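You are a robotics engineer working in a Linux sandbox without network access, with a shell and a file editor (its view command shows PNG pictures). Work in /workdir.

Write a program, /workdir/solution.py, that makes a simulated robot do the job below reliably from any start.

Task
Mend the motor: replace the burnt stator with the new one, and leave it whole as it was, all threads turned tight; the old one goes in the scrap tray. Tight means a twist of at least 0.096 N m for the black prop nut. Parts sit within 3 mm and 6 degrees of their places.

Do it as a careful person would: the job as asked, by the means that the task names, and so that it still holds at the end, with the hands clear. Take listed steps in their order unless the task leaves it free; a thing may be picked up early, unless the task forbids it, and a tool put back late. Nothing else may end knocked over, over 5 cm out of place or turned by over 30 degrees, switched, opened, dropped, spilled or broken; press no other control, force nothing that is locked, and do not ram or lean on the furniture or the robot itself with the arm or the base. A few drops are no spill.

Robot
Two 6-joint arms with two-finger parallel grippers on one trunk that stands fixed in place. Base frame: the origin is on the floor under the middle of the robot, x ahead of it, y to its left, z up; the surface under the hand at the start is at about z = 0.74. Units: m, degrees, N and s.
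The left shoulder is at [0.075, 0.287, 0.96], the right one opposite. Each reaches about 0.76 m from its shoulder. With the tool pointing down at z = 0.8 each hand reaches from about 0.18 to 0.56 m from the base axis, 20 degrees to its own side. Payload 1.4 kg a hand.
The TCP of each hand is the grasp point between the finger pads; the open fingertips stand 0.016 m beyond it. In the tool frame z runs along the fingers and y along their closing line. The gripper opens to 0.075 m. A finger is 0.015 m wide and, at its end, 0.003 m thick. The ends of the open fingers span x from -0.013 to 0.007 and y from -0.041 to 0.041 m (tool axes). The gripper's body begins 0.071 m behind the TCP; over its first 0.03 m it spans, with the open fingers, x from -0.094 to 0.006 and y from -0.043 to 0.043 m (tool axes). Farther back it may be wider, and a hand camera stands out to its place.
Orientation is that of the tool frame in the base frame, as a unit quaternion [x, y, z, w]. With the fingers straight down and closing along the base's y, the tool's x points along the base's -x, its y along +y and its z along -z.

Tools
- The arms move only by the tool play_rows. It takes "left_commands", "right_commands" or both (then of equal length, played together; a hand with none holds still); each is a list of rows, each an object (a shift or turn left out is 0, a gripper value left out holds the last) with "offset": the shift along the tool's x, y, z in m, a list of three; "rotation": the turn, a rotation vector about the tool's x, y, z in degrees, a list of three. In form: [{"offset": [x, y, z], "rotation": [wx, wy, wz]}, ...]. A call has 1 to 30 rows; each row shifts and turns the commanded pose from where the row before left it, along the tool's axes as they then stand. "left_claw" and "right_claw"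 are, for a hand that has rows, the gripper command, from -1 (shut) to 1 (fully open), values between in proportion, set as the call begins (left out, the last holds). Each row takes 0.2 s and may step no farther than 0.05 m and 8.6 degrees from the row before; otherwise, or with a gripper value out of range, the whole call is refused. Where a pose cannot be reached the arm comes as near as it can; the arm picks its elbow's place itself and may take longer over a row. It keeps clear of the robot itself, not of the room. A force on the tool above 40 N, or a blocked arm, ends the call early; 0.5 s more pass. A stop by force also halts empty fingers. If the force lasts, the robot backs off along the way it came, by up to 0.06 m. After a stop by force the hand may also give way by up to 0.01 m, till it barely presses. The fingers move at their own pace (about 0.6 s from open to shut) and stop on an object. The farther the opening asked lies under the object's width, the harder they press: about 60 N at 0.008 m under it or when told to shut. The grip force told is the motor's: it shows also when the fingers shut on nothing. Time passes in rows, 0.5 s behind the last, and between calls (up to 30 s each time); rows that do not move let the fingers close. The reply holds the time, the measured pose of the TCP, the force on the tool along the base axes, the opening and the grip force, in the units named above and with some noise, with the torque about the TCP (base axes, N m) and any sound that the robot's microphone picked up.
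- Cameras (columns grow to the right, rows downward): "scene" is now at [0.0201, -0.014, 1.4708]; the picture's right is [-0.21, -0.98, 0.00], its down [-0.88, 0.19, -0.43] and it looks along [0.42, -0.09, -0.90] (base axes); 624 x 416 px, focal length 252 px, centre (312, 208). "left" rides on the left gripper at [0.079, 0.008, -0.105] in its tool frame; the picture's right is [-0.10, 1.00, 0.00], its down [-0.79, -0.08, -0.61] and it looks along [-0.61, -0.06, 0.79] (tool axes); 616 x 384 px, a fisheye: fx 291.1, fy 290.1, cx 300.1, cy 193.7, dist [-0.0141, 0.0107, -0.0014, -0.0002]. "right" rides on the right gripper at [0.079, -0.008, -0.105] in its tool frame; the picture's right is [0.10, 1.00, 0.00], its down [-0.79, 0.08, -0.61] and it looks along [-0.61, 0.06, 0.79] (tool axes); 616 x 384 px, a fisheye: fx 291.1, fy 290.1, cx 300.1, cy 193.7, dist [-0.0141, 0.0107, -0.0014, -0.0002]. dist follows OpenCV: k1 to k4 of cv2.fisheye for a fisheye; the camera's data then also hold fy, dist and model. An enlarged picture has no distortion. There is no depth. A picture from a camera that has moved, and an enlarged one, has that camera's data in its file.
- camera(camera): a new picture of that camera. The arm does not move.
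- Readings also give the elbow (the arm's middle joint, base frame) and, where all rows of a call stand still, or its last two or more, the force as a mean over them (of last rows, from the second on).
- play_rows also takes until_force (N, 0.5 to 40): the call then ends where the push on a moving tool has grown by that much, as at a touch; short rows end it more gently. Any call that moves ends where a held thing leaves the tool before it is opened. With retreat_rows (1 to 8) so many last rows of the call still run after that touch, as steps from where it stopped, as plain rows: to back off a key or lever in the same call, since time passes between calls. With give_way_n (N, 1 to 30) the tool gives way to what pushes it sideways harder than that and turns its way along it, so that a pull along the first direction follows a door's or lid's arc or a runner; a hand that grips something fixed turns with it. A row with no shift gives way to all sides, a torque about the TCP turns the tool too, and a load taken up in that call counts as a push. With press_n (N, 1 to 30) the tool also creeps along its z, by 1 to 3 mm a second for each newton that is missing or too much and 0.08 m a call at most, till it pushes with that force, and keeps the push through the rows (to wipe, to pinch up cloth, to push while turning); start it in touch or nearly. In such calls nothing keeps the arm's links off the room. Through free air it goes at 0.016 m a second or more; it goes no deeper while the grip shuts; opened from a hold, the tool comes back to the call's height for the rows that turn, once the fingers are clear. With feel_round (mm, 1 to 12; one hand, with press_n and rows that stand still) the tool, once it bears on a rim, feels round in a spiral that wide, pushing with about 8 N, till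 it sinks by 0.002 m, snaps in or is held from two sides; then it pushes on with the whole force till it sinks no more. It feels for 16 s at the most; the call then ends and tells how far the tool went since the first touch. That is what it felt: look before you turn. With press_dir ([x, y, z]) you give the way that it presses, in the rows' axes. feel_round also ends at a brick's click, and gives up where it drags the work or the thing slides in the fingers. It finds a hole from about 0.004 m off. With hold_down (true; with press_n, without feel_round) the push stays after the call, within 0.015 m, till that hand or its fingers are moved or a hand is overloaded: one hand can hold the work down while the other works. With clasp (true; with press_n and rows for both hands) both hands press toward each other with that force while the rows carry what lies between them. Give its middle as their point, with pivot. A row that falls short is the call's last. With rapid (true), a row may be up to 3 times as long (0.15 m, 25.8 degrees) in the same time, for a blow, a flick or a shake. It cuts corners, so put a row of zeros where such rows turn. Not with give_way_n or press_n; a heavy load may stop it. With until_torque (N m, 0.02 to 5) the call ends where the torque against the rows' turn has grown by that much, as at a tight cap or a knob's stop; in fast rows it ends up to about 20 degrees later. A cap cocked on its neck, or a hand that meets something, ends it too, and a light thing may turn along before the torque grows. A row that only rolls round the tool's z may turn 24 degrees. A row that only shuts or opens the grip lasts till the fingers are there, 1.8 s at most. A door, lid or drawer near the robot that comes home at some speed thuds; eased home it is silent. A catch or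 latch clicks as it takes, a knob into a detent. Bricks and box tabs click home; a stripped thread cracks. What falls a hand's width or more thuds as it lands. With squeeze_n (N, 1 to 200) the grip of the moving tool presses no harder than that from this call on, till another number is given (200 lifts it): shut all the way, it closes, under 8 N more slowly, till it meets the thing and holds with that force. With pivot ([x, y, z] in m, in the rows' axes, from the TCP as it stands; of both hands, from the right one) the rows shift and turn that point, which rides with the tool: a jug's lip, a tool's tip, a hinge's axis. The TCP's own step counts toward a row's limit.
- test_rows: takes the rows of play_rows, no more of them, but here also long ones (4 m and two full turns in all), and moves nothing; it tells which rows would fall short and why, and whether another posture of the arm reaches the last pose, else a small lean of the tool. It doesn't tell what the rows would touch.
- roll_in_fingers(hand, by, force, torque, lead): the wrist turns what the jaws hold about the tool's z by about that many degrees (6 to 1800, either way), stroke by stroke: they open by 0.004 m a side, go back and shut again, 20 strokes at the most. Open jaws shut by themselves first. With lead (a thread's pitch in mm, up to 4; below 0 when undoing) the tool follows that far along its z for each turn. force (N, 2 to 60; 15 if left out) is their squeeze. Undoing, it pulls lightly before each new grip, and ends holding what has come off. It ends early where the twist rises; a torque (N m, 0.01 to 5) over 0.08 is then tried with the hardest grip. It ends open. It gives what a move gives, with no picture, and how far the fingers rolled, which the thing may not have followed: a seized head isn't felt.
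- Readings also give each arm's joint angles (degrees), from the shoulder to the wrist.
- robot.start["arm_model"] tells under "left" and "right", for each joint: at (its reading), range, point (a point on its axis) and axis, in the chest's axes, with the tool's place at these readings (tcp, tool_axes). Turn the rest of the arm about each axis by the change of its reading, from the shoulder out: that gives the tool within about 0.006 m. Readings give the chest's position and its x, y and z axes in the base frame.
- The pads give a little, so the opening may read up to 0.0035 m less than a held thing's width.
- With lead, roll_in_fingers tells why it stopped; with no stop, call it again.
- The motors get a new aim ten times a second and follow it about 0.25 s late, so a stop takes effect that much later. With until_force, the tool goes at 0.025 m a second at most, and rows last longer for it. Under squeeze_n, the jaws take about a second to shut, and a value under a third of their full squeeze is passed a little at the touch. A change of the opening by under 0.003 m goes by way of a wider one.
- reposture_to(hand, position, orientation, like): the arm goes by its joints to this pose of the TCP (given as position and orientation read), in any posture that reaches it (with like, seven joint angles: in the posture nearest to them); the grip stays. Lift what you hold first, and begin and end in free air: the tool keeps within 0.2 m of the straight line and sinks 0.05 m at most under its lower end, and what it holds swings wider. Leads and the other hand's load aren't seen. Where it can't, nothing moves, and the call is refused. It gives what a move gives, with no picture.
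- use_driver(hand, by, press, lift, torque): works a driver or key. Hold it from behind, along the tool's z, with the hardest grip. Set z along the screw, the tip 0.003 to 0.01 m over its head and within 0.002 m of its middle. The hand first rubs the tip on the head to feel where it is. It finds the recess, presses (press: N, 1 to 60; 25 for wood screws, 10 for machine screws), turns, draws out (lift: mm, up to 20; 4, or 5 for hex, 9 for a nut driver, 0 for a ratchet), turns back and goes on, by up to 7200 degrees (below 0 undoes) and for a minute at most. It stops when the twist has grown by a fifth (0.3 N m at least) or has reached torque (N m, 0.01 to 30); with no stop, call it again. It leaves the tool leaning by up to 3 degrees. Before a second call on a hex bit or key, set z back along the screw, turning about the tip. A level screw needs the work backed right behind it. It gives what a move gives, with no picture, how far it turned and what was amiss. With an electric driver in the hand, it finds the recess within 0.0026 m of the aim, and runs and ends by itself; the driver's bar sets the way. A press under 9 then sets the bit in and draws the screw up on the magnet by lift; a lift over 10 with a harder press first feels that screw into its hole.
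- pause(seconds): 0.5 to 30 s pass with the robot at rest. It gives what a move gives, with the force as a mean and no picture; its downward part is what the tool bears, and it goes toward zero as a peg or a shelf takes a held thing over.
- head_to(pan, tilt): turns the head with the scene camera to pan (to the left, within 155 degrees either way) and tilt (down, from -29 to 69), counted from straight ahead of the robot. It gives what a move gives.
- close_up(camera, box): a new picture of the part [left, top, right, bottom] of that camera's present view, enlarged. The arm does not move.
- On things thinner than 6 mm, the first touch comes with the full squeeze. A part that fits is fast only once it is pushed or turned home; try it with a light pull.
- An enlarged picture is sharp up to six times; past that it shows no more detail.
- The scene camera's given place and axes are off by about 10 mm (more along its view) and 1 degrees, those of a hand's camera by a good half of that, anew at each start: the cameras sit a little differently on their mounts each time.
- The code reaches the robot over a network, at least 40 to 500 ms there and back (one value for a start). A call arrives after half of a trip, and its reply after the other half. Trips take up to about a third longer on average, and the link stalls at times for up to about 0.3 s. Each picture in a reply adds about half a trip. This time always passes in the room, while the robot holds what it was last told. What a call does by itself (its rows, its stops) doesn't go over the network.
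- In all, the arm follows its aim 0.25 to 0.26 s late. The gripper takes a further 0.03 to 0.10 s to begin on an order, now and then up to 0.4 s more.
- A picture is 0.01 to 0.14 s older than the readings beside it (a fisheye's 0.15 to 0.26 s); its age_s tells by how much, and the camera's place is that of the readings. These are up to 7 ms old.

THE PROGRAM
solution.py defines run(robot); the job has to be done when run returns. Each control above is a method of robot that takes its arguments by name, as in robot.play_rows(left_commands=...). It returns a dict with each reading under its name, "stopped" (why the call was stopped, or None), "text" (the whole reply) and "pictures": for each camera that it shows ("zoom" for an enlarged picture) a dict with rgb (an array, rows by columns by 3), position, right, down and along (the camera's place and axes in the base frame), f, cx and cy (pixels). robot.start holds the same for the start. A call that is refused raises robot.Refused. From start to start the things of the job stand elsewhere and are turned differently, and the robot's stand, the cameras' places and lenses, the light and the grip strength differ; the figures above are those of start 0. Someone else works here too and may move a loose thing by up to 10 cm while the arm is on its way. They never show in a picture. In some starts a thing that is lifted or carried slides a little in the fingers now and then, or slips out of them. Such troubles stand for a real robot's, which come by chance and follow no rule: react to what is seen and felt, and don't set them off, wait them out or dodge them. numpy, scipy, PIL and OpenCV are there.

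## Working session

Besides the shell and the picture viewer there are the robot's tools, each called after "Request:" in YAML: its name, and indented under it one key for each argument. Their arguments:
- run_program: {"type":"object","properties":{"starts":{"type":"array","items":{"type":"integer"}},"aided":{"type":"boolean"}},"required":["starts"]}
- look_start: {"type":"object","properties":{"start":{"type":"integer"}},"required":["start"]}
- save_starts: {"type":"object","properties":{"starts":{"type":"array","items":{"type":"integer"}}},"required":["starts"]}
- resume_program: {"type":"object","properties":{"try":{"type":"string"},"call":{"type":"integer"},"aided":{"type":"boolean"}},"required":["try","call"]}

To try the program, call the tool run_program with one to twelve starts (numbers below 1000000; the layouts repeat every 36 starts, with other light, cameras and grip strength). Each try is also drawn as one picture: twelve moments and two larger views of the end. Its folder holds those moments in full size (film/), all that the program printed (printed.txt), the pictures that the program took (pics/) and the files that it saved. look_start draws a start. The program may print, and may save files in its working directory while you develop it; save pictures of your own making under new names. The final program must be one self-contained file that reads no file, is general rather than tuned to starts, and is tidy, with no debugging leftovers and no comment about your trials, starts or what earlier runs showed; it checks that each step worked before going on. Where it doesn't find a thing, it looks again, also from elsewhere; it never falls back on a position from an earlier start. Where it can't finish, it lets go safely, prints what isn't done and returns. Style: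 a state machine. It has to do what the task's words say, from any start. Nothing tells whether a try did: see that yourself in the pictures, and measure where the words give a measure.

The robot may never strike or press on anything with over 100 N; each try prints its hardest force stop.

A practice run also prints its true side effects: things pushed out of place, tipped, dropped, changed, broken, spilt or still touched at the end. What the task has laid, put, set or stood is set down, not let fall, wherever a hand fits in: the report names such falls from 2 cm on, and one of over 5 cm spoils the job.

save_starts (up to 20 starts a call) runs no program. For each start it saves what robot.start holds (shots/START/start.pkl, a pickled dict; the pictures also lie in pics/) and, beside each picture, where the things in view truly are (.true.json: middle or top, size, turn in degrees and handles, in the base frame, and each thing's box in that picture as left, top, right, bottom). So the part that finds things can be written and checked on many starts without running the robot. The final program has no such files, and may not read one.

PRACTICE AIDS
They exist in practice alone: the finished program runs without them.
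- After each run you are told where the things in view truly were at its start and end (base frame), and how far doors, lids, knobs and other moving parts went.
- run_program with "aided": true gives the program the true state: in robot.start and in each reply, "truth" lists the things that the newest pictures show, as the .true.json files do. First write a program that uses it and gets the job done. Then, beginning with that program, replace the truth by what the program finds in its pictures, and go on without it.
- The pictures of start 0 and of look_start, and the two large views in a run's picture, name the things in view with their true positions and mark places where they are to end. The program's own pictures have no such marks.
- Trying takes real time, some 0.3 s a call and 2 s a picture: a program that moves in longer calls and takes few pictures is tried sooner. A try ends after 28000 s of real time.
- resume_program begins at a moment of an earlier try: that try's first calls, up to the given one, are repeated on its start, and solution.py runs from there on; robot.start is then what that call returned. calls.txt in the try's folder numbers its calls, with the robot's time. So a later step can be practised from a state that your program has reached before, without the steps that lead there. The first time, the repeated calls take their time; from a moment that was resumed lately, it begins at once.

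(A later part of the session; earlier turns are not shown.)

```bash
cd /workdir/dev; cat src/e_bench.py
```

```text
# ---------------------------------------------------------------- the bench, and plans for moving things on it

# To move a thing: the arm takes it with the tool at hold in the thing's frame, and brings it to goal.
Move = namedtuple("Move", "cost arm thing hold goal")
# A thing may be put at frame, turned by any of the spins.
Place = namedtuple("Place", "cost frame spins")
NO_MOVE = Move(np.inf, None, None, None, None)
LEANS = (-40, -30, -20, -10, 0, 5, 10, 15, 20, 25, 30, 35, 40, 43, 46, 49)
REGRIP_COST = 1.5


def nearness(gaps, least, ample):
    """The cost of gaps: none where they are ample, 1 where they are least, and rising steeply under that."""
    return np.sum(np.maximum((ample - gaps) / (ample - least), 0) ** 2 + 10 * np.maximum(1 - gaps / least, 0) ** 2)


def gaps_to(boxes, points):
    """How far each box, whose sides lie along the axes, is from the nearest of some points."""
    low, high = np.min(boxes, axis=1, keepdims=True), np.max(boxes, axis=1, keepdims=True)
    return np.linalg.norm(np.clip(points, low, high) - points, axis=2).min(axis=1, initial=1.0)


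def covered(placings):
    """The table's cells under some things, each given with its frame."""
    cells = np.zeros(FIELD.shape[:2], np.uint8)
    for thing, frame in placings:
        cv2.fillConvexPoly(cells, cv2.convexHull(np.int32(cell_of(carried(frame, thing.points)).round())), 1)
    return cells


class Bench:
    """What is known of the table and the things on it."""

    def __init__(self):
        self.stand = Thing("motor stand", BASE, "blue", (130, 100, 16), period=180)
        self.stand.points = np.vstack([self.stand.points, lattice((0.04, 0.04, 0.046), True),
                                       np.linspace(0, SHAFT_TOP, 24)[:, None] * UP])
        self.tray = Thing("scrap tray", TRAY, "yellow", (96, 96, 24), period=90)
        self.tray.points = self.tray.points[np.abs(self.tray.points[:, :2]).max(axis=1) > 0.044]
        stator = dict(size=(35, 35, 15), period=30, seat=46, width=33.8, foot=0.5, gates=(116, 67.5))
        self.burnt = Thing("burnt stator", STATOR, "black", **stator)
        self.new = Thing("new stator", STATOR, "orange", **stator)
        self.bell = Thing("bell", BELL, "grey", (42, 42, 22), period=60, seat=54, width=40.7, foot=1.5, gates=(102,))
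        self.propeller = Thing("propeller", PROPELLER, "grey", (230, 25, 10), period=180, seat=76, width=20.7)
        self.collar = Thing("collar", COLLAR, "orange", (19, 19, 9), seat=86, width=17.5, foot=1.5)
        self.nut = Thing("prop nut", NUT, "black", (24, 24, 12), seat=95, width=22.7, foot=1)
        self.spinner = Thing("spinner", SPINNER, "red", (18, 18, 20), seat=108, width=16.8)
        outer = [self.bell, self.propeller, self.collar, self.nut, self.spinner]
        self.stack, self.mended = [self.burnt, *outer], [self.new, *outer]
        # Things that are easily told apart come first, so that they aren't taken for the others.
        self.things = [self.stand, self.tray, self.spinner, self.new, self.collar, self.propeller, self.bell,
                       self.burnt, self.nut]
        for part in self.stack:
            part.known = True
        self.mat = np.zeros(FIELD.shape[:2], np.uint8)
        self.walls, self.wall_gaps, self.shunned = np.zeros((0, 3)), np.ones(FIELD.shape[:2]), []

    @property
    def known(self):
        return [thing for thing in self.things if thing.known]

    @property
    def scrapped(self):
        return self.burnt.known and self.burnt not in self.stack and self.in_tray(self.burnt.frame)

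    def found(self, thing, frame):
        """Note where a thing stands now, turned no more than its looks demand; what it bears has gone along."""
        change = wrapped(heading(frame) - heading(thing.frame), thing.period) if thing.period else 0
        frame = pose(frame[:3, 3], rot("z", heading(thing.frame) + change))
        borne = self.stack if thing is self.stand else [self.burnt] if thing is self.tray and self.scrapped else []
        for part in borne:
            part.frame = frame @ inverse(thing.frame) @ part.frame
        thing.frame, thing.known = frame, True

    def seat(self, part):
        return raised(self.stand.frame, part.seat)

    def standoff(self, part):
        """How far a part on the shaft stands above its seat."""
        return part.frame[2, 3] - TABLE - part.seat

    def sits_well(self, part):
        """Whether a part on the shaft is turned as it was and, unless others lie on it, is down on its seat."""
        askew = wrapped(heading(inverse(self.seat(part)) @ part.frame), part.period) if part.period else 0
        most = THREAD_LENGTH + 0.002 if part is self.nut else 0.0016
        return abs(askew) < 4 and (part is not self.stack[-1] or self.standoff(part) < most)

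    def seats(self, thing):
        """A part's seat as it was and, at a cost, the turns of it that look the same."""
        return [Place(0, self.seat(thing), [0]),
                Place(0 if thing is self.new else 1, self.seat(thing), range(0, 360, thing.period or 30))]

    def tray_places(self):
        return [Place(20 * np.linalg.norm(spot), self.tray.frame @ pose(spot + TRAY_FLOOR * UP), range(0, 360, 15))
                for spot in box((-8, 0, 8), (-8, 0, 8), (0,))]

    def spots_on(self, ground):
        """Frames near which a small part may lie in the tray or on the stand's plate."""
        spots = [TRAY_FLOOR * UP] if ground is self.tray else box((-40, 40), (-25, 25), (16,))
        return [ground.frame @ pose(spot) for spot in spots]

    def on_shaft(self, frame):
        return distance(frame, self.stand.frame) < 0.01

    def in_tray(self, frame):
        return np.abs((inverse(self.tray.frame) @ frame)[:2, 3]).max() < 0.03

    def pieces_above(self, thing):
        """The pieces of the motor above one of its things, from the top down, in that thing's frame."""
        start = self.stack[-1].frame[2, 3] + self.stack[-1].size[2] - TABLE if self.stack else self.burnt.seat
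        pieces = placed(self.stand.frame, bare_shaft(start))
        for part in itertools.takewhile(lambda part: part is not thing, reversed(self.stack)):
            pieces += placed(part.frame, unmarked(part.pieces) if part is self.propeller else part.pieces)
        return placed(inverse(thing.frame), pieces)

    # ---- the table

    def chart(self, view):
        """Note where a view from the head shows the mat, and what stands up behind it."""
        for thing in self.known:
            view.hide(thing.frame, [thing.points])
        green = np.uint8(from_above(view, view.map("mat")) > 0.9)
        green = cv2.morphologyEx(green, cv2.MORPH_OPEN, disc(0.008))
        under = cv2.dilate(covered((thing, thing.frame) for thing in self.known if thing not in self.stack), disc(0.015))
        _, labels, sizes, _ = cv2.connectedComponentsWithStats(green | under)
        self.mat = green & (labels == 1 + sizes[1:, cv2.CC_STAT_AREA].argmax())
        pale = np.uint8(from_above(view, view.map("pale")) > 0.5) & (1 - green)
        pale = cv2.morphologyEx(pale, cv2.MORPH_OPEN, disc(0.02))
        away = unit(FIELD[..., :2] - view.camera[:2, 3])
        backed = np.all([sample(pale, cell_of(FIELD[..., :2] + depth * away)) for depth in (0, 0.015, 0.03)], axis=0)
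        fronted = np.any([sample(self.mat, cell_of(FIELD[..., :2] - depth * away))
                          for depth in np.arange(0.01, 0.3, 0.01)], axis=0)
        foot = backed & fronted & (cv2.dilate(self.mat, disc(0.012)) > 0)
        self.wall_gaps = cv2.distanceTransform(np.uint8(~foot), cv2.DIST_L2, 5) * CELL
        foot = FIELD[::3, ::3][foot[::3, ::3]]
        self.walls = np.vstack([foot + height * UP for height in np.arange(0.01, 0.3, 0.04)])
        dump("chart", (view.picture, self.mat, foot))  #DEV

    def places(self, thing, arms, taken=()):
        """Frames on the bare mat at which to lay a thing within the arms' reach, each with a cost."""
        others = [(other, other.frame) for other in self.known if other is not thing] + list(taken)
        room = cv2.distanceTransform(self.mat & (1 - covered(others)), cv2.DIST_L2, 5) * CELL
        cost = 2 * np.linalg.norm(FIELD - self.stand.frame[:3, 3], axis=2) + ramp(FIELD[..., 0], 0.29, 0.2)
        cost += ramp(self.wall_gaps, 0.15, 0.05)
        for spot in self.shunned:
            cost += 5 * (np.linalg.norm((FIELD - spot[:3, 3])[..., :2], axis=2) < 0.05)
        for arm in arms:
            cost += (np.maximum(np.linalg.norm((FIELD - arm.shoulder[:3, 3])[..., :2], axis=2) - 0.42, 0) / 0.12) ** 2
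        found = []
        for yaw in [0] if thing.is_round else range(0, 180, 10):
            margin = cv2.erode(room, np.uint8(footprint(thing, yaw)))
            ample = 0.035 if thing.is_round else 0.02
            costs = np.where(margin > 0.006, cost + 2 * ramp(margin, ample, 0) ** 2, np.inf)
            for _ in range(8 if thing.is_round else 2):
                cell = np.unravel_index(costs.argmin(), costs.shape)
                found.append(Place(costs[cell], pose(FIELD[cell], rot("z", yaw)), range(0, 360, 15 if thing.is_round else 180)))
                costs[np.linalg.norm(FIELD - FIELD[cell], axis=2) < 0.03] = np.inf
        return found

    # ---- plans

    def efforts(self, arm, thing, place):
        """A function that tells how hard it is for an arm to have a thing at a place, from the tool's pose."""
        points = np.vstack([self.walls] + [carried(other.frame, other.points) for other in self.known
                                           if other is not thing])
        away = np.linalg.norm(points[:, :2] - place[:2, 3], axis=1)
        points = points[(away < 0.2) & (away >= (0.025 if self.on_shaft(place) else 0))]
        lift = TABLE + SHAFT_TOP + 0.012 - place[2, 3] if self.on_shaft(place) else 0.025
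        fingers = [room for one in FINGER_ROOM for room in both_fingers(one, thing.width + PLAY)]
        sight_line = np.linspace(inverse(arm.mount)[:3, 3], PAD[:3, 3], 8)[1:-1, None]
        known = {}

        def crowding(tool):
            near, corners = carried(inverse(tool), points), carried(tool, np.vstack(BODY_ROOM))
            near = near[np.all(np.abs(near[:, :2]) < (0.125, 0.08), axis=1)]
            return (nearness(gaps_to(fingers, near), 0.003, 0.012) / 2
                    + nearness(gaps_to(BODY_ROOM, near), 0.012, 0.03)
                    + nearness(corners[:, 2].min() - TABLE, 0.006, 0.02)
                    + nearness(corners[:, 0].min() - arm.shift[0] - TRUNK_FRONT, 0.012, 0.03)
                    + 0.5 * (gaps_to(sight_line, near).min() < 0.014))

        def effort(tool):
            key = (tool * 1000).round().astype(int).tobytes()
            if key not in known:
                strain = max(arm.strain(tool), arm.strain(raised(tool, lift)))
                known[key] = strain if strain == np.inf else strain + crowding(tool)
            return known[key]

        return effort

    def easiest(self, arm, thing, frame, places):
        """The easiest move by which an arm brings a thing from a frame to one of the places."""
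        if arm.held is thing:
            holds = [(0, arm.hold)]
        else:
            effort = self.efforts(arm, thing, frame)
            steepest = 25 if any(map(self.on_shaft, [frame] + [place.frame for place in places])) else 90
            holds = sorted((((lean / 30) ** 2 + effort(frame @ hold), hold) for lean in LEANS if abs(lean) <= steepest
                            for hold in thing.holds(lean)), key=lambda entry: entry[0])
        best = NO_MOVE
        for place in sorted(places, key=lambda place: place.cost):
            effort = self.efforts(arm, thing, place.frame)
            for (hold_cost, hold), spin in itertools.product(holds, place.spins):
                if place.cost + hold_cost + 0.05 >= best.cost:
                    break
                goal = turned(place.frame, spin)
                cost = place.cost + hold_cost + effort(goal @ hold)
                if cost < best.cost:
                    best = Move(cost, arm, thing, hold, goal)
        return best

    def plan_aside(self, arm, thing):
        """How to lay a part of the motor aside, leaving room for the propeller if that is still to come."""
        taken = []
        if self.propeller in self.stack and thing is not self.propeller:
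            taken = [(self.propeller, self.plan_aside(arm, self.propeller).goal)]
        return self.easiest(arm, thing, thing.frame, self.places(thing, [arm], taken))

    def plan(self, thing, places, takers, givers):
        """The first move that gets a thing to one of the places, at once or by way of a place on the mat."""
        moves = [self.easiest(arm, thing, thing.frame, places) for arm in takers if arm in givers]
        for taker, giver in itertools.product(takers, givers):
            if min(move.cost for move in moves) > REGRIP_COST + 0.5:
                first = self.easiest(taker, thing, thing.frame, self.places(thing, {taker, giver}))
                if first.arm:
                    second = self.easiest(giver, thing, first.goal, places)
                    moves.append(first._replace(cost=first.cost + REGRIP_COST + second.cost))
        return min(moves, key=lambda move: move.cost)

    def plan_strokes(self, arm):
        """The tool's pose on the nut in the middle of a stroke of the wrist."""
        nut = self.nut
        effort = self.efforts(arm, nut, nut.frame)
        sweep = [turned(nut.frame, yaw) for yaw in np.linspace(-STROKE / 2, STROKE / 2, 4)]
        return min((Move((lean / 20) ** 2 + max(effort(frame @ hold) for frame in sweep), arm, nut, hold, nut.frame)
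                    for lean in range(-10, 30, 5) for hold in nut.holds(lean)), key=lambda move: move.cost)
```

```bash
cd /workdir/dev; sed -n 1,250p src/f_job.py
```

```text
# ---------------------------------------------------------------- the job

# The nut is run down with a light squeeze, under which the fingers slip once it is snug. It counts as
# tight from 0.096 N m, and is turned to well over that, as the joints' friction shows in the reading.
RUNNING_SQUEEZE = 30
SNUG_TORQUE, TIGHT_TORQUE, FULL_TORQUE = 0.11, 0.17, 0.26
MOST_STROKES = round(1.6 * THREAD_LENGTH / THREAD_PITCH * 360 / STROKE)
FEELING_STEPS = 0.0014 * np.array([(0, 0), (0, 0), (1, 0), (-1, 0), (0, 1), (0, -1)])
MOST_TROUBLES = 20


class Job:
    """The state machine. Each state is a method that returns the next one, or None at the end."""

    def __init__(self, robot):
        self.robot, self.bench = robot, Bench()
        readings = dict(robot.start)
        self.arms = [Arm(robot, readings, side) for side in ("right", "left")]
        self.head = View(robot.start["pictures"]["scene"])
        self.move, self.troubles = NO_MOVE, 0
        self.tight = False

    def run(self):
        state = self.survey
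        state = getattr(self, getattr(self, "dev_state", "survey"))  #DEV
        while state:
            log("STATE", state.__name__, self.move.thing and self.move.thing.name, "cpu %.0f" % time.process_time())  #DEV
            dev_keep(self, state)  #DEV
            try:
                state = state()
            except (Trouble, self.robot.Refused) as trouble:
                print(f"{state.__name__}: {trouble}")
                log("TROUBLE", trouble)  #DEV
                self.troubles += 1
                if self.troubles >= DEV_TROUBLES: return  #DEV
                state = self.recover if self.troubles < MOST_TROUBLES else self.give_up

    @property
    def main(self):
        """The arm that works on the motor."""
        return min(self.arms, key=lambda arm: distance(arm.shoulder, self.bench.stand.frame))

    @property
    def carrier(self):
        return next((arm for arm in self.arms if arm.held), None)

    @property
    def missing(self):
        held = [arm.held for arm in self.arms]
        return [thing for thing in self.bench.things if not thing.known and thing not in held]

    # ---- looking

    def head_view(self):
        """An enlarged view of the table from the head, with the arms out of the way."""
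        for arm in self.arms:
            arm.withdraw()
        corners = self.head.pixels(carried(inverse(self.head.camera), box((180, 800), (-400, 350), (1000 * TABLE,))))
        part = np.clip([corners.min(axis=0), corners.max(axis=0)], 0, self.head.size).astype(int).ravel().tolist()
        view = View(self.robot.close_up(camera="scene", box=part)["pictures"]["zoom"])
        for arm in self.arms:
            view.hide(arm.read, [np.vstack([PALM, *both_fingers(FINGER, OPENING)]), WRIST, *BODY_ROOM], 20)
        return view

    def search(self, view, things):
        """Look in a view for things whose place isn't known: on the mat, then in the tray and on the stand."""
        bench, hands = self.bench, view.hidden
        for thing, ground in itertools.product(things, (None, bench.tray, bench.stand)):
            if thing.known or ground and not (ground.known and thing.is_round):
                continue
            view.hidden = hands.copy()
            for other in bench.known:
                if other is not ground and thing is not bench.stand:
                    view.hide(other.frame, other.bodies)
            guesses, reach = (bench.spots_on(ground), 0.03) if ground else (likely_places(view, thing), 0.012)
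            frame = find(view, thing, guesses, reach, 0.4 if thing is bench.stand else 0.78)
            if frame is not None:
                bench.found(thing, frame)

    def lookout(self, arm, swing=0, lean=None):
        """A tool pose high over the table from which the hand's camera faces the stand, or turns from it."""
        way = (self.bench.stand.frame - arm.shoulder)[:2, 3]
        short = max(np.linalg.norm(way) - 0.34, 0.11)
        lean = np.degrees(np.arctan2(short + 0.08, 0.27)) - 37 if lean is None else lean
        return pose((*(self.bench.stand.frame[:2, 3] - short * unit(way)), TABLE + 0.2),
                    tool_axes(np.degrees(np.arctan2(way[1], way[0])) + swing, lean))

    def bring_out(self, arm):
        """Make room for an arm, and at its first use learn where its fingers truly are."""
        for other in self.arms:
            if other is not arm:
                other.withdraw()
        if arm.calibrated:
            return
        for swing in np.roll((0, 30, -30), self.troubles):
            arm.travel(self.lookout(arm, swing), opening=OPENING)
            arm.green = arm.look(self.bench.stand.frame[:3, 3], 0.2).green
            if arm.find_fingers():
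                self.sight(arm, 0.07)
                arm.calibrated = True
                return
        raise Trouble(f"the {arm.side} fingers don't show clearly in their camera")

    def sight(self, arm, reach=0.02):
        """Learn where the tool truly is from how the stand shows in its camera."""
        stand = self.bench.stand
        view = arm.look(carried(stand.frame, 0.05 * UP), 0.085)
        frame, share = locate_stand(view, self.bench.pieces_above(stand), stand.frame, reach)
        log("sight q%.2f" % share, "moved", ((stand.frame @ inverse(frame) @ arm.tool - arm.tool)[:3, 3] * 1000).round(1), "turn %.1f" % angle(frame, stand.frame), "twist %.1f" % angle(pose(axes=arm.twist), np.eye(4))); show(view, "sight"); dev_case(view, "sight", [stand.frame], reach, [(t.name, t.frame) for t in self.bench.stack], frame)  #DEV
        if share < 0.72 or angle(frame, stand.frame) > (7 if arm.calibrated else 15):
            stand.known = False
            raise Trouble("the motor stand doesn't show where it was")
        arm.learn(stand.frame @ inverse(frame) @ arm.tool)
        view.camera = arm.camera
        return view

    def see(self, arm, thing, slack=FREE):
        """Bring a thing's frame up to date with the hand's camera."""
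        bench = self.bench
        if thing in bench.stack:
            view = self.sight(arm)
            view.hide(thing.frame, [piece.body for piece in bench.pieces_above(thing)], 2)
            frame, _ = recognise(view, thing, thing.turns(thing.frame), 0.003, ON_SHAFT)
        else:
            view = arm.look(thing.middle(thing.frame), min(thing.size[0] * 0.7, 0.06) + 0.022)
            if thing is not bench.tray and bench.in_tray(thing.frame):
                view.peep(bench.tray.frame, TRAY_MOUTH)
            guesses = thing.turns(thing.frame) if thing.is_round else [thing.frame]
            frame, _ = recognise(view, thing, guesses, 1.5 * slack[0], slack)
            thing.known = frame is not None
        if frame is None:
            thing.doubts += 1
            raise Trouble(f"the {thing.name} doesn't show where it was")
        thing.frame, thing.doubts = levelled(frame), 0
        if thing in bench.stack:
            thing.frame[:2, 3] = bench.stand.frame[:2, 3]

    def check_grip(self, arm, just_taken=False):
        """Learn how the held thing sits in the fingers, where it may have slid; True if it shows there."""
        thing = arm.held
        view = arm.look(thing.middle(arm.load), 0.04, with_load=True)
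        frame, share = recognise(view, thing, [arm.load], 0.005, STANDING, 0.55)
        if frame is None or distance(frame, arm.load) > (0.0025 if just_taken else 0.0008):
            log("SLID")  #DEV
            guesses = [turned(arm.tool @ PAD, tip, "y") @ inverse(arm.hold @ PAD) for tip in (0, 12, -12, 24, -24)]
            slid, slid_share = recognise(view, thing, guesses, 0.008, SLID)
            frame = slid if slid_share > share + 0.03 else frame
        if frame is not None:
            arm.hold = inverse(frame) @ arm.tool
        log("hold", ((arm.hold @ PAD)[:3, 3] * 1000).round(1), Rotation.from_matrix(arm.hold[:3, :3] @ DOWN).as_euler("ZYX", True).round(1))  #DEV
        return frame is not None

    def check_stack(self, arm):
        """Make sure that the parts on the shaft sit well, and that work above the propeller hasn't turned it."""
        bench = self.bench
        if bench.propeller in bench.stack[:-1]:
            self.see(arm, bench.propeller)
            log("standoff prop yaw %.1f" % heading(inverse(bench.stand.frame) @ bench.propeller.frame))  #DEV
        for part in bench.stack:
            if not bench.sits_well(part):
                raise Trouble(f"the {part.name} doesn't sit as it should")

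    def check_bare(self, arm, goal):
        """Make sure that nothing lies where the held thing is to go."""
        view = arm.look(goal[:3, 3], arm.held.size[0] / 2 + 0.02)
        pixels = view.pixels(carried(inverse(view.camera) @ goal, arm.held.points * (1, 1, 0)))
        pixels = pixels[view.shows(pixels) & (sample(view.hidden, pixels) == 0)]
        log("bare", len(pixels), (sample(view.map("mat"), pixels) < 0.5).sum())  #DEV
        if (sample(view.map("mat"), pixels) < 0.5).sum() > 0.15 * len(pixels):
            raise Trouble(f"the place meant for the {arm.held.name} isn't bare")

    # ---- steps that several states share

    def begin(self, move, thing):
        if move.cost == np.inf:
            raise Trouble(f"no way was found to move the {thing.name}")
        self.move = move
        log("MOVE", thing.name, move.arm.side, "cost %.2f" % move.cost, "lean %.0f" % -Rotation.from_matrix(move.hold[:3, :3] @ DOWN).as_euler("ZYX", True)[1], "yaws", [round(heading(turned(f @ move.hold, 180))) for f in (thing.frame, move.goal) if f is not None], "goal", move.goal[:3, 3], round(heading(move.goal)))  #DEV
        self.bring_out(move.arm)

    def reach_for(self):
        """Bring the open fingers round the thing of the present move, looking again on the way down."""
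        _, arm, thing, hold, _ = self.move
        arm.travel(raised(thing.frame @ hold, thing.size[2] + 0.02), opening=thing.width + PLAY)
        self.see(arm, thing)
        arm.settle(raised(thing.frame @ hold, thing.size[2] + 0.003), 0.003, 0.004)
        if thing in self.bench.stack:
            arm.settle(raised(thing.frame @ hold, 0.001), 0.003, 0.004)
        elif arm.probe(-thing.size[2] - 0.016, 3, 0.002, arm.tips - thing.frame[2, 3] - 0.005):
            log("floor %.1f" % (1000 * (arm.tips - thing.frame[2, 3])))  #DEV
            if arm.tips > thing.frame[2, 3] + 0.007:
                raise Trouble(f"the fingers met something on their way down beside the {thing.name}")
            thing.frame = raised(thing.frame, arm.tips - thing.frame[2, 3])
            arm.rise(0.003, rest=2)
        else:
            raise Trouble(f"the table wasn't felt beside the {thing.name}")
        self.see(arm, thing, STANDING)
        arm.settle(thing.frame @ hold)

    def strokes(self, way, squeeze):
        """Turn the nut off the thread if way is 1, onto it if way is -1; yields after each stroke, still gripping."""
        _, arm, nut, hold, _ = self.move
        lead = way * THREAD_PITCH * STROKE / 360
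        press = 0.001 * min(way, 0)

        def grip(side):
            return turned(nut.frame, side * way * STROKE / 2) @ hold

        def swing_to(aim):
            arm.drive([aim], rest=2, wait=2 * arm.shut, opening=nut.width + PLAY, rapid=True)

        self.reach_for()
        for count in range(MOST_STROKES):
            if count % 6 == 0 or distance(arm.aim, arm.read) > 0.005:
                course = []
                for side in (1, 0, -1):
                    swing_to(arm.as_read(grip(side)))
                    self.see(arm, nut)
                    course.insert(0, arm.as_read(grip(side)))
            else:
                swing_to(start)
            arm.settle(grip(-1), 0.0015, 0.002)
            start = raised(arm.aim, lead)
            arm.shut_on(nut, squeeze)
            climb = arm.read[2, 3] - course[0][2, 3] + press
            arm.drive([raised(arm.aim, press), raised(course[1], climb + lead / 2), raised(course[2], climb + lead)], rest=2)
            nut.frame = raised(nut.frame, lead)
            yield

    def twist_home(self, arm, nut):
        """Turn the snug nut on in small steps with the hardest grip; returns the twist at which it stood."""
        arm.let_go()
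        arm.drive([spun(arm.aim, 45)])
        arm.shut_on(nut)
        twists = []
        while len(twists) < 15 and max(twists, default=0) < FULL_TORQUE:
            arm.drive([spun(arm.aim, -3)], rest=2)
            twists.append(arm.torque)
        arm.let_go()
        log("twists", twists)  #DEV
        return max(twists[-2:])

    def lift_off(self, arm, thing, pull, free):
        """Pull lightly at the gripped top part of the motor, and lift it off if it comes; True if it did."""
        hold = inverse(thing.frame) @ arm.tool
        if arm.probe(0.003, pull, 0.0012, 0.002, free=free):
            return False
        self.bench.stack.pop()
```

```bash
cd /workdir/dev; sed -n 251,500p src/f_job.py
```

```text
        thing.frame = arm.tool @ inverse(hold)
        arm.take(thing)
        self.leave_shaft(arm)
        self.check_grip(arm, just_taken=True)
        return True

    def leave_shaft(self, arm):
        arm.rise(max(TABLE + SHAFT_TOP + 0.012 - arm.load[2, 3], 0), step=0.006, opening=0, squeeze_n=FULL_SQUEEZE)

    # ---- states

    def survey(self):
        """Look from the head whether the things are still in their places, and find those that aren't."""
        bench = self.bench
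        view = self.head_view()
        for thing in bench.known:
            limit = 0.12 if thing in (bench.stand, bench.tray) else 0.7
            borne = thing in bench.stack or thing is bench.burnt and bench.scrapped
            thing.known = borne or coloured(view, thing, thing.frame, "mat", 0.5) < limit
        log("mat shares", {t.name[:5]: round(float(coloured(view, t, t.frame, "mat", 0.5)), 2) for t in bench.things if t not in bench.stack})  #DEV
        self.search(view, [thing for thing in self.missing if thing.doubts % 3 < 2])
        if not bench.stand.known:
            self.robot.head_to(pan=(20, -35, -10)[self.troubles % 3], tilt=62)
            self.head = View(self.robot.camera(camera="scene")["pictures"]["scene"])
            raise Trouble("the motor stand wasn't found")
        bench.chart(view)
        return self.look_around if self.missing else self.choose

    def look_around(self):
        """Look with the hands' cameras for what is still missing."""
        for arm in [self.carrier] if self.carrier else sorted(self.arms, key=lambda arm: arm is not self.main):
            self.bring_out(arm)
            for swing, lean in ((0, -15), (50, 5), (0, 15), (-50, 5)):
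                arm.travel(self.lookout(arm, swing, lean), opening=0)
                self.search(arm.look(carried(arm.camera, UP), 1), self.missing)
                if not self.missing:
                    return self.set_aside if arm.held else self.choose
        if self.carrier:
            return self.set_aside
        raise Trouble(f"the {self.missing[0].name} wasn't found")

    def choose(self):
        """Plan the next move from how the things now stand."""
        bench, main = self.bench, self.main
        self.bring_out(main)
        top = bench.stack[-1] if bench.stack else None
        stripping = bench.burnt in bench.stack or not all(map(bench.sits_well, bench.stack))
        if top is bench.nut and (stripping or not self.tight):
            self.tight = False
            self.begin(bench.plan_strokes(main), top)
            return self.loosen if stripping else self.tighten
        if stripping and top is not bench.burnt:
            thing, move = top, bench.plan_aside(main, top)
        elif not bench.scrapped:
            thing = bench.burnt
            move = bench.plan(thing, bench.tray_places(), [main] if stripping else self.arms, self.arms)
        elif bench.stack != bench.mended:
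            thing = bench.mended[len(bench.stack)]
            move = bench.plan(thing, bench.seats(thing), self.arms, [main])
        else:
            return self.check
        ready = move.arm and move.arm.calibrated
        self.begin(move, thing)
        return self.pick_up if ready else self.choose

    def pick_up(self):
        """Take a thing off the shaft or off the table."""
        _, arm, thing, _, goal = self.move
        self.reach_for()
        free = arm.push
        arm.shut_on(thing)
        if thing not in self.bench.stack:
            arm.take(thing)
            arm.rise(0.025, step=0.01)
            self.check_grip(arm, just_taken=True)
        elif not self.lift_off(arm, thing, 9 if thing is self.bench.spinner else 6.5, free):
            raise Trouble(f"the {thing.name} doesn't come off")
        return self.put_on if self.bench.on_shaft(goal) else self.lay_down

    def set_aside(self):
        """Choose a place on the mat for the held thing."""
        arm = self.carrier
        self.begin(self.bench.plan_aside(arm, arm.held), arm.held)
        return self.lay_down

    def lay_down(self):
        """Set the held thing down on the mat or in the tray."""
        _, arm, thing, _, goal = self.move
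        tray = self.bench.tray
        arm.travel(raised(goal, 0.07) @ arm.hold)
        if tray.known and self.bench.in_tray(goal):
            within = inverse(tray.frame) @ goal
            self.see(arm, tray)
            goal = tray.frame @ within
        else:
            self.check_bare(arm, goal)
        sure = self.check_grip(arm)
        arm.drive([arm.as_read(raised(goal, 0.03) @ arm.hold)], step=0.015)
        if not arm.probe(-0.05, 3, 0.002, 0.023 if sure else 0):
            raise Trouble(f"nothing was felt under the {thing.name}")
        log("floor %.1f" % (1000 * (arm.load - goal)[2, 3]))  #DEV
        arm.let_go()
        arm.rise(thing.size[2] + 0.015, step=0.01)
        self.see(arm, thing)
        return self.survey

    def put_on(self):
        """Thread the held part onto the shaft and seat it."""
        _, arm, part, _, seat = self.move
        bench = self.bench
        arm.travel(raised(seat, SHAFT_TOP + 0.014 - part.seat) @ arm.hold)
        for gate in part.gates:
            for step in FEELING_STEPS:
                entry = pose(levelled(arm.tool)[:3, :2] @ step) @ raised(seat, gate - part.seat)
                self.sight(arm)
                arm.settle(raised(entry, 0.008) @ arm.hold, 0.002, 0.003)
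                if not self.check_grip(arm):
                    raise Trouble(f"the {part.name} doesn't sit in the fingers as it was taken")
                self.sight(arm)
                arm.settle(raised(entry, 0.003) @ arm.hold, 0.0006, 0.002)
                dev_truth()  #DEV
                if not arm.probe((entry - arm.load)[2, 3] - 0.0035, 3, 0.0012, over=entry @ arm.hold):
                    break
                log("MISS")  #DEV
                arm.rise(0.011, step=0.005)
            else:
                raise Trouble(f"the {part.name} doesn't go onto the shaft")
        rest = raised(seat, THREAD_LENGTH if part is bench.nut else 0)
        way = (arm.load - rest)[2, 3]
        arm.snapped = False
        arm.probe(-way - 0.006, 12 if part is bench.spinner else 4, lead=way - 0.002)
        log("seat %.1f" % (1000 * (arm.load - rest)[2, 3]))  #DEV
        if (arm.load - rest)[2, 3] > 0.004:
            raise Trouble(f"the {part.name} stopped {(arm.load - rest)[2, 3] * 1000:.1f} mm above its seat")
        if part is bench.spinner and not arm.snapped:
            raise Trouble("the spinner wasn't heard to snap on")
        arm.let_go()
        part.frame = rest
        bench.stack.append(part)
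        arm.rise(part.size[2] + 0.015, step=0.01)
        self.see(arm, part)
        log("standoff %.1f" % (1000 * bench.standoff(part)), "yaw %.1f" % heading(inverse(bench.seat(part)) @ part.frame))  #DEV
        self.check_stack(arm)
        return self.survey

    def loosen(self):
        """Turn the nut off its thread, and keep hold of it once a light pull lifts it."""
        _, arm, nut, _, _ = self.move
        free = arm.push
        for _ in self.strokes(1, FULL_SQUEEZE):
            if self.bench.standoff(nut) > THREAD_LENGTH - 0.0001 and self.lift_off(arm, nut, 5, free):
                return self.set_aside
        raise Trouble("the nut doesn't come off its thread")

    def tighten(self):
        """Run the nut down till it is snug, twist it home, and see that it stands on its seat."""
        _, arm, nut, _, _ = self.move
        for _ in self.strokes(-1, RUNNING_SQUEEZE):
            if arm.torque > SNUG_TORQUE and self.twist_home(arm, nut) > TIGHT_TORQUE:
                self.see(arm, nut)
                if self.bench.standoff(nut) > 0.001:
                    raise Trouble(f"the nut binds {self.bench.standoff(nut) * 1000:.1f} mm above its seat")
                self.tight = True
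                return self.survey
        raise Trouble("the nut doesn't get tight")

    def check(self):
        """Look the finished work over: the whole motor from the hand, the scrap tray from the head."""
        bench, arm = self.bench, self.main
        arm.travel(self.lookout(arm), opening=OPENING)
        self.see(arm, bench.spinner)
        self.check_stack(arm)
        frame, _ = recognise(self.head_view(), bench.burnt, bench.burnt.turns(bench.burnt.frame), 0.02, FREE, 0.5)
        if frame is None:
            bench.burnt.known = False
            raise Trouble("the burnt stator doesn't show in the scrap tray")
        print("The motor is mended, and the burnt stator lies in the scrap tray.")

    def recover(self):
        """After a trouble, get the hand free of the work and look again."""
        bench, arm, thing = self.bench, self.carrier, self.move.thing
        if arm:
            if bench.on_shaft(arm.load):
                self.leave_shaft(arm)
            else:
                bench.shunned.append(self.move.goal)
            return self.look_around if self.missing else self.set_aside
        for arm in self.arms:
            if arm.shut:
                arm.let_go()
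        if bench.stand.known and thing in self.missing and bench.on_shaft(thing.frame) and not thing.doubts:
            return self.look_at_shaft
        return self.survey

    def look_at_shaft(self):
        """See whether a part that was lost over the shaft has come to rest on it."""
        bench, (_, arm, part, _, _) = self.bench, self.move
        part.frame = raised(bench.seat(part), THREAD_LENGTH if part is bench.nut else 0)
        arm.travel(self.lookout(arm), opening=OPENING)
        bench.stack.append(part)
        try:
            self.see(arm, part)
        except Trouble:
            bench.stack.pop()
            raise
        part.known = True
        return self.survey

    def give_up(self):
        """Set down what is held, draw the hands back, and tell what isn't done."""
        bench, arm = self.bench, self.carrier
        if arm:
            with contextlib.suppress(Trouble, self.robot.Refused):
                if bench.on_shaft(arm.load):
                    self.leave_shaft(arm)
                self.set_aside()
                arm.travel(raised(self.move.goal, 0.03) @ arm.hold)
            with contextlib.suppress(Trouble, self.robot.Refused):
                arm.probe(TABLE - 0.02 - arm.tips, 3, 0.002)
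        for arm in self.arms:
            with contextlib.suppress(Trouble, self.robot.Refused):
                if arm.shut:
                    arm.let_go()
                arm.withdraw()
        for part in bench.mended:
            if part not in bench.stack:
                print(f"Not done: the {part.name} is not on the motor.")
        if bench.nut in bench.stack and bench.burnt not in bench.stack and not self.tight:
            print("Not done: the prop nut is not tight.")
        if not bench.scrapped:
            print("Not done: the burnt stator is not in the scrap tray.")
        print("The job was given up before its last check was passed.")


def run(robot):
    robot = Spy(robot)  #DEV
    if robot.start["t"] > 0: return dev_resume(robot)  #DEV
    Job(robot).run()
```

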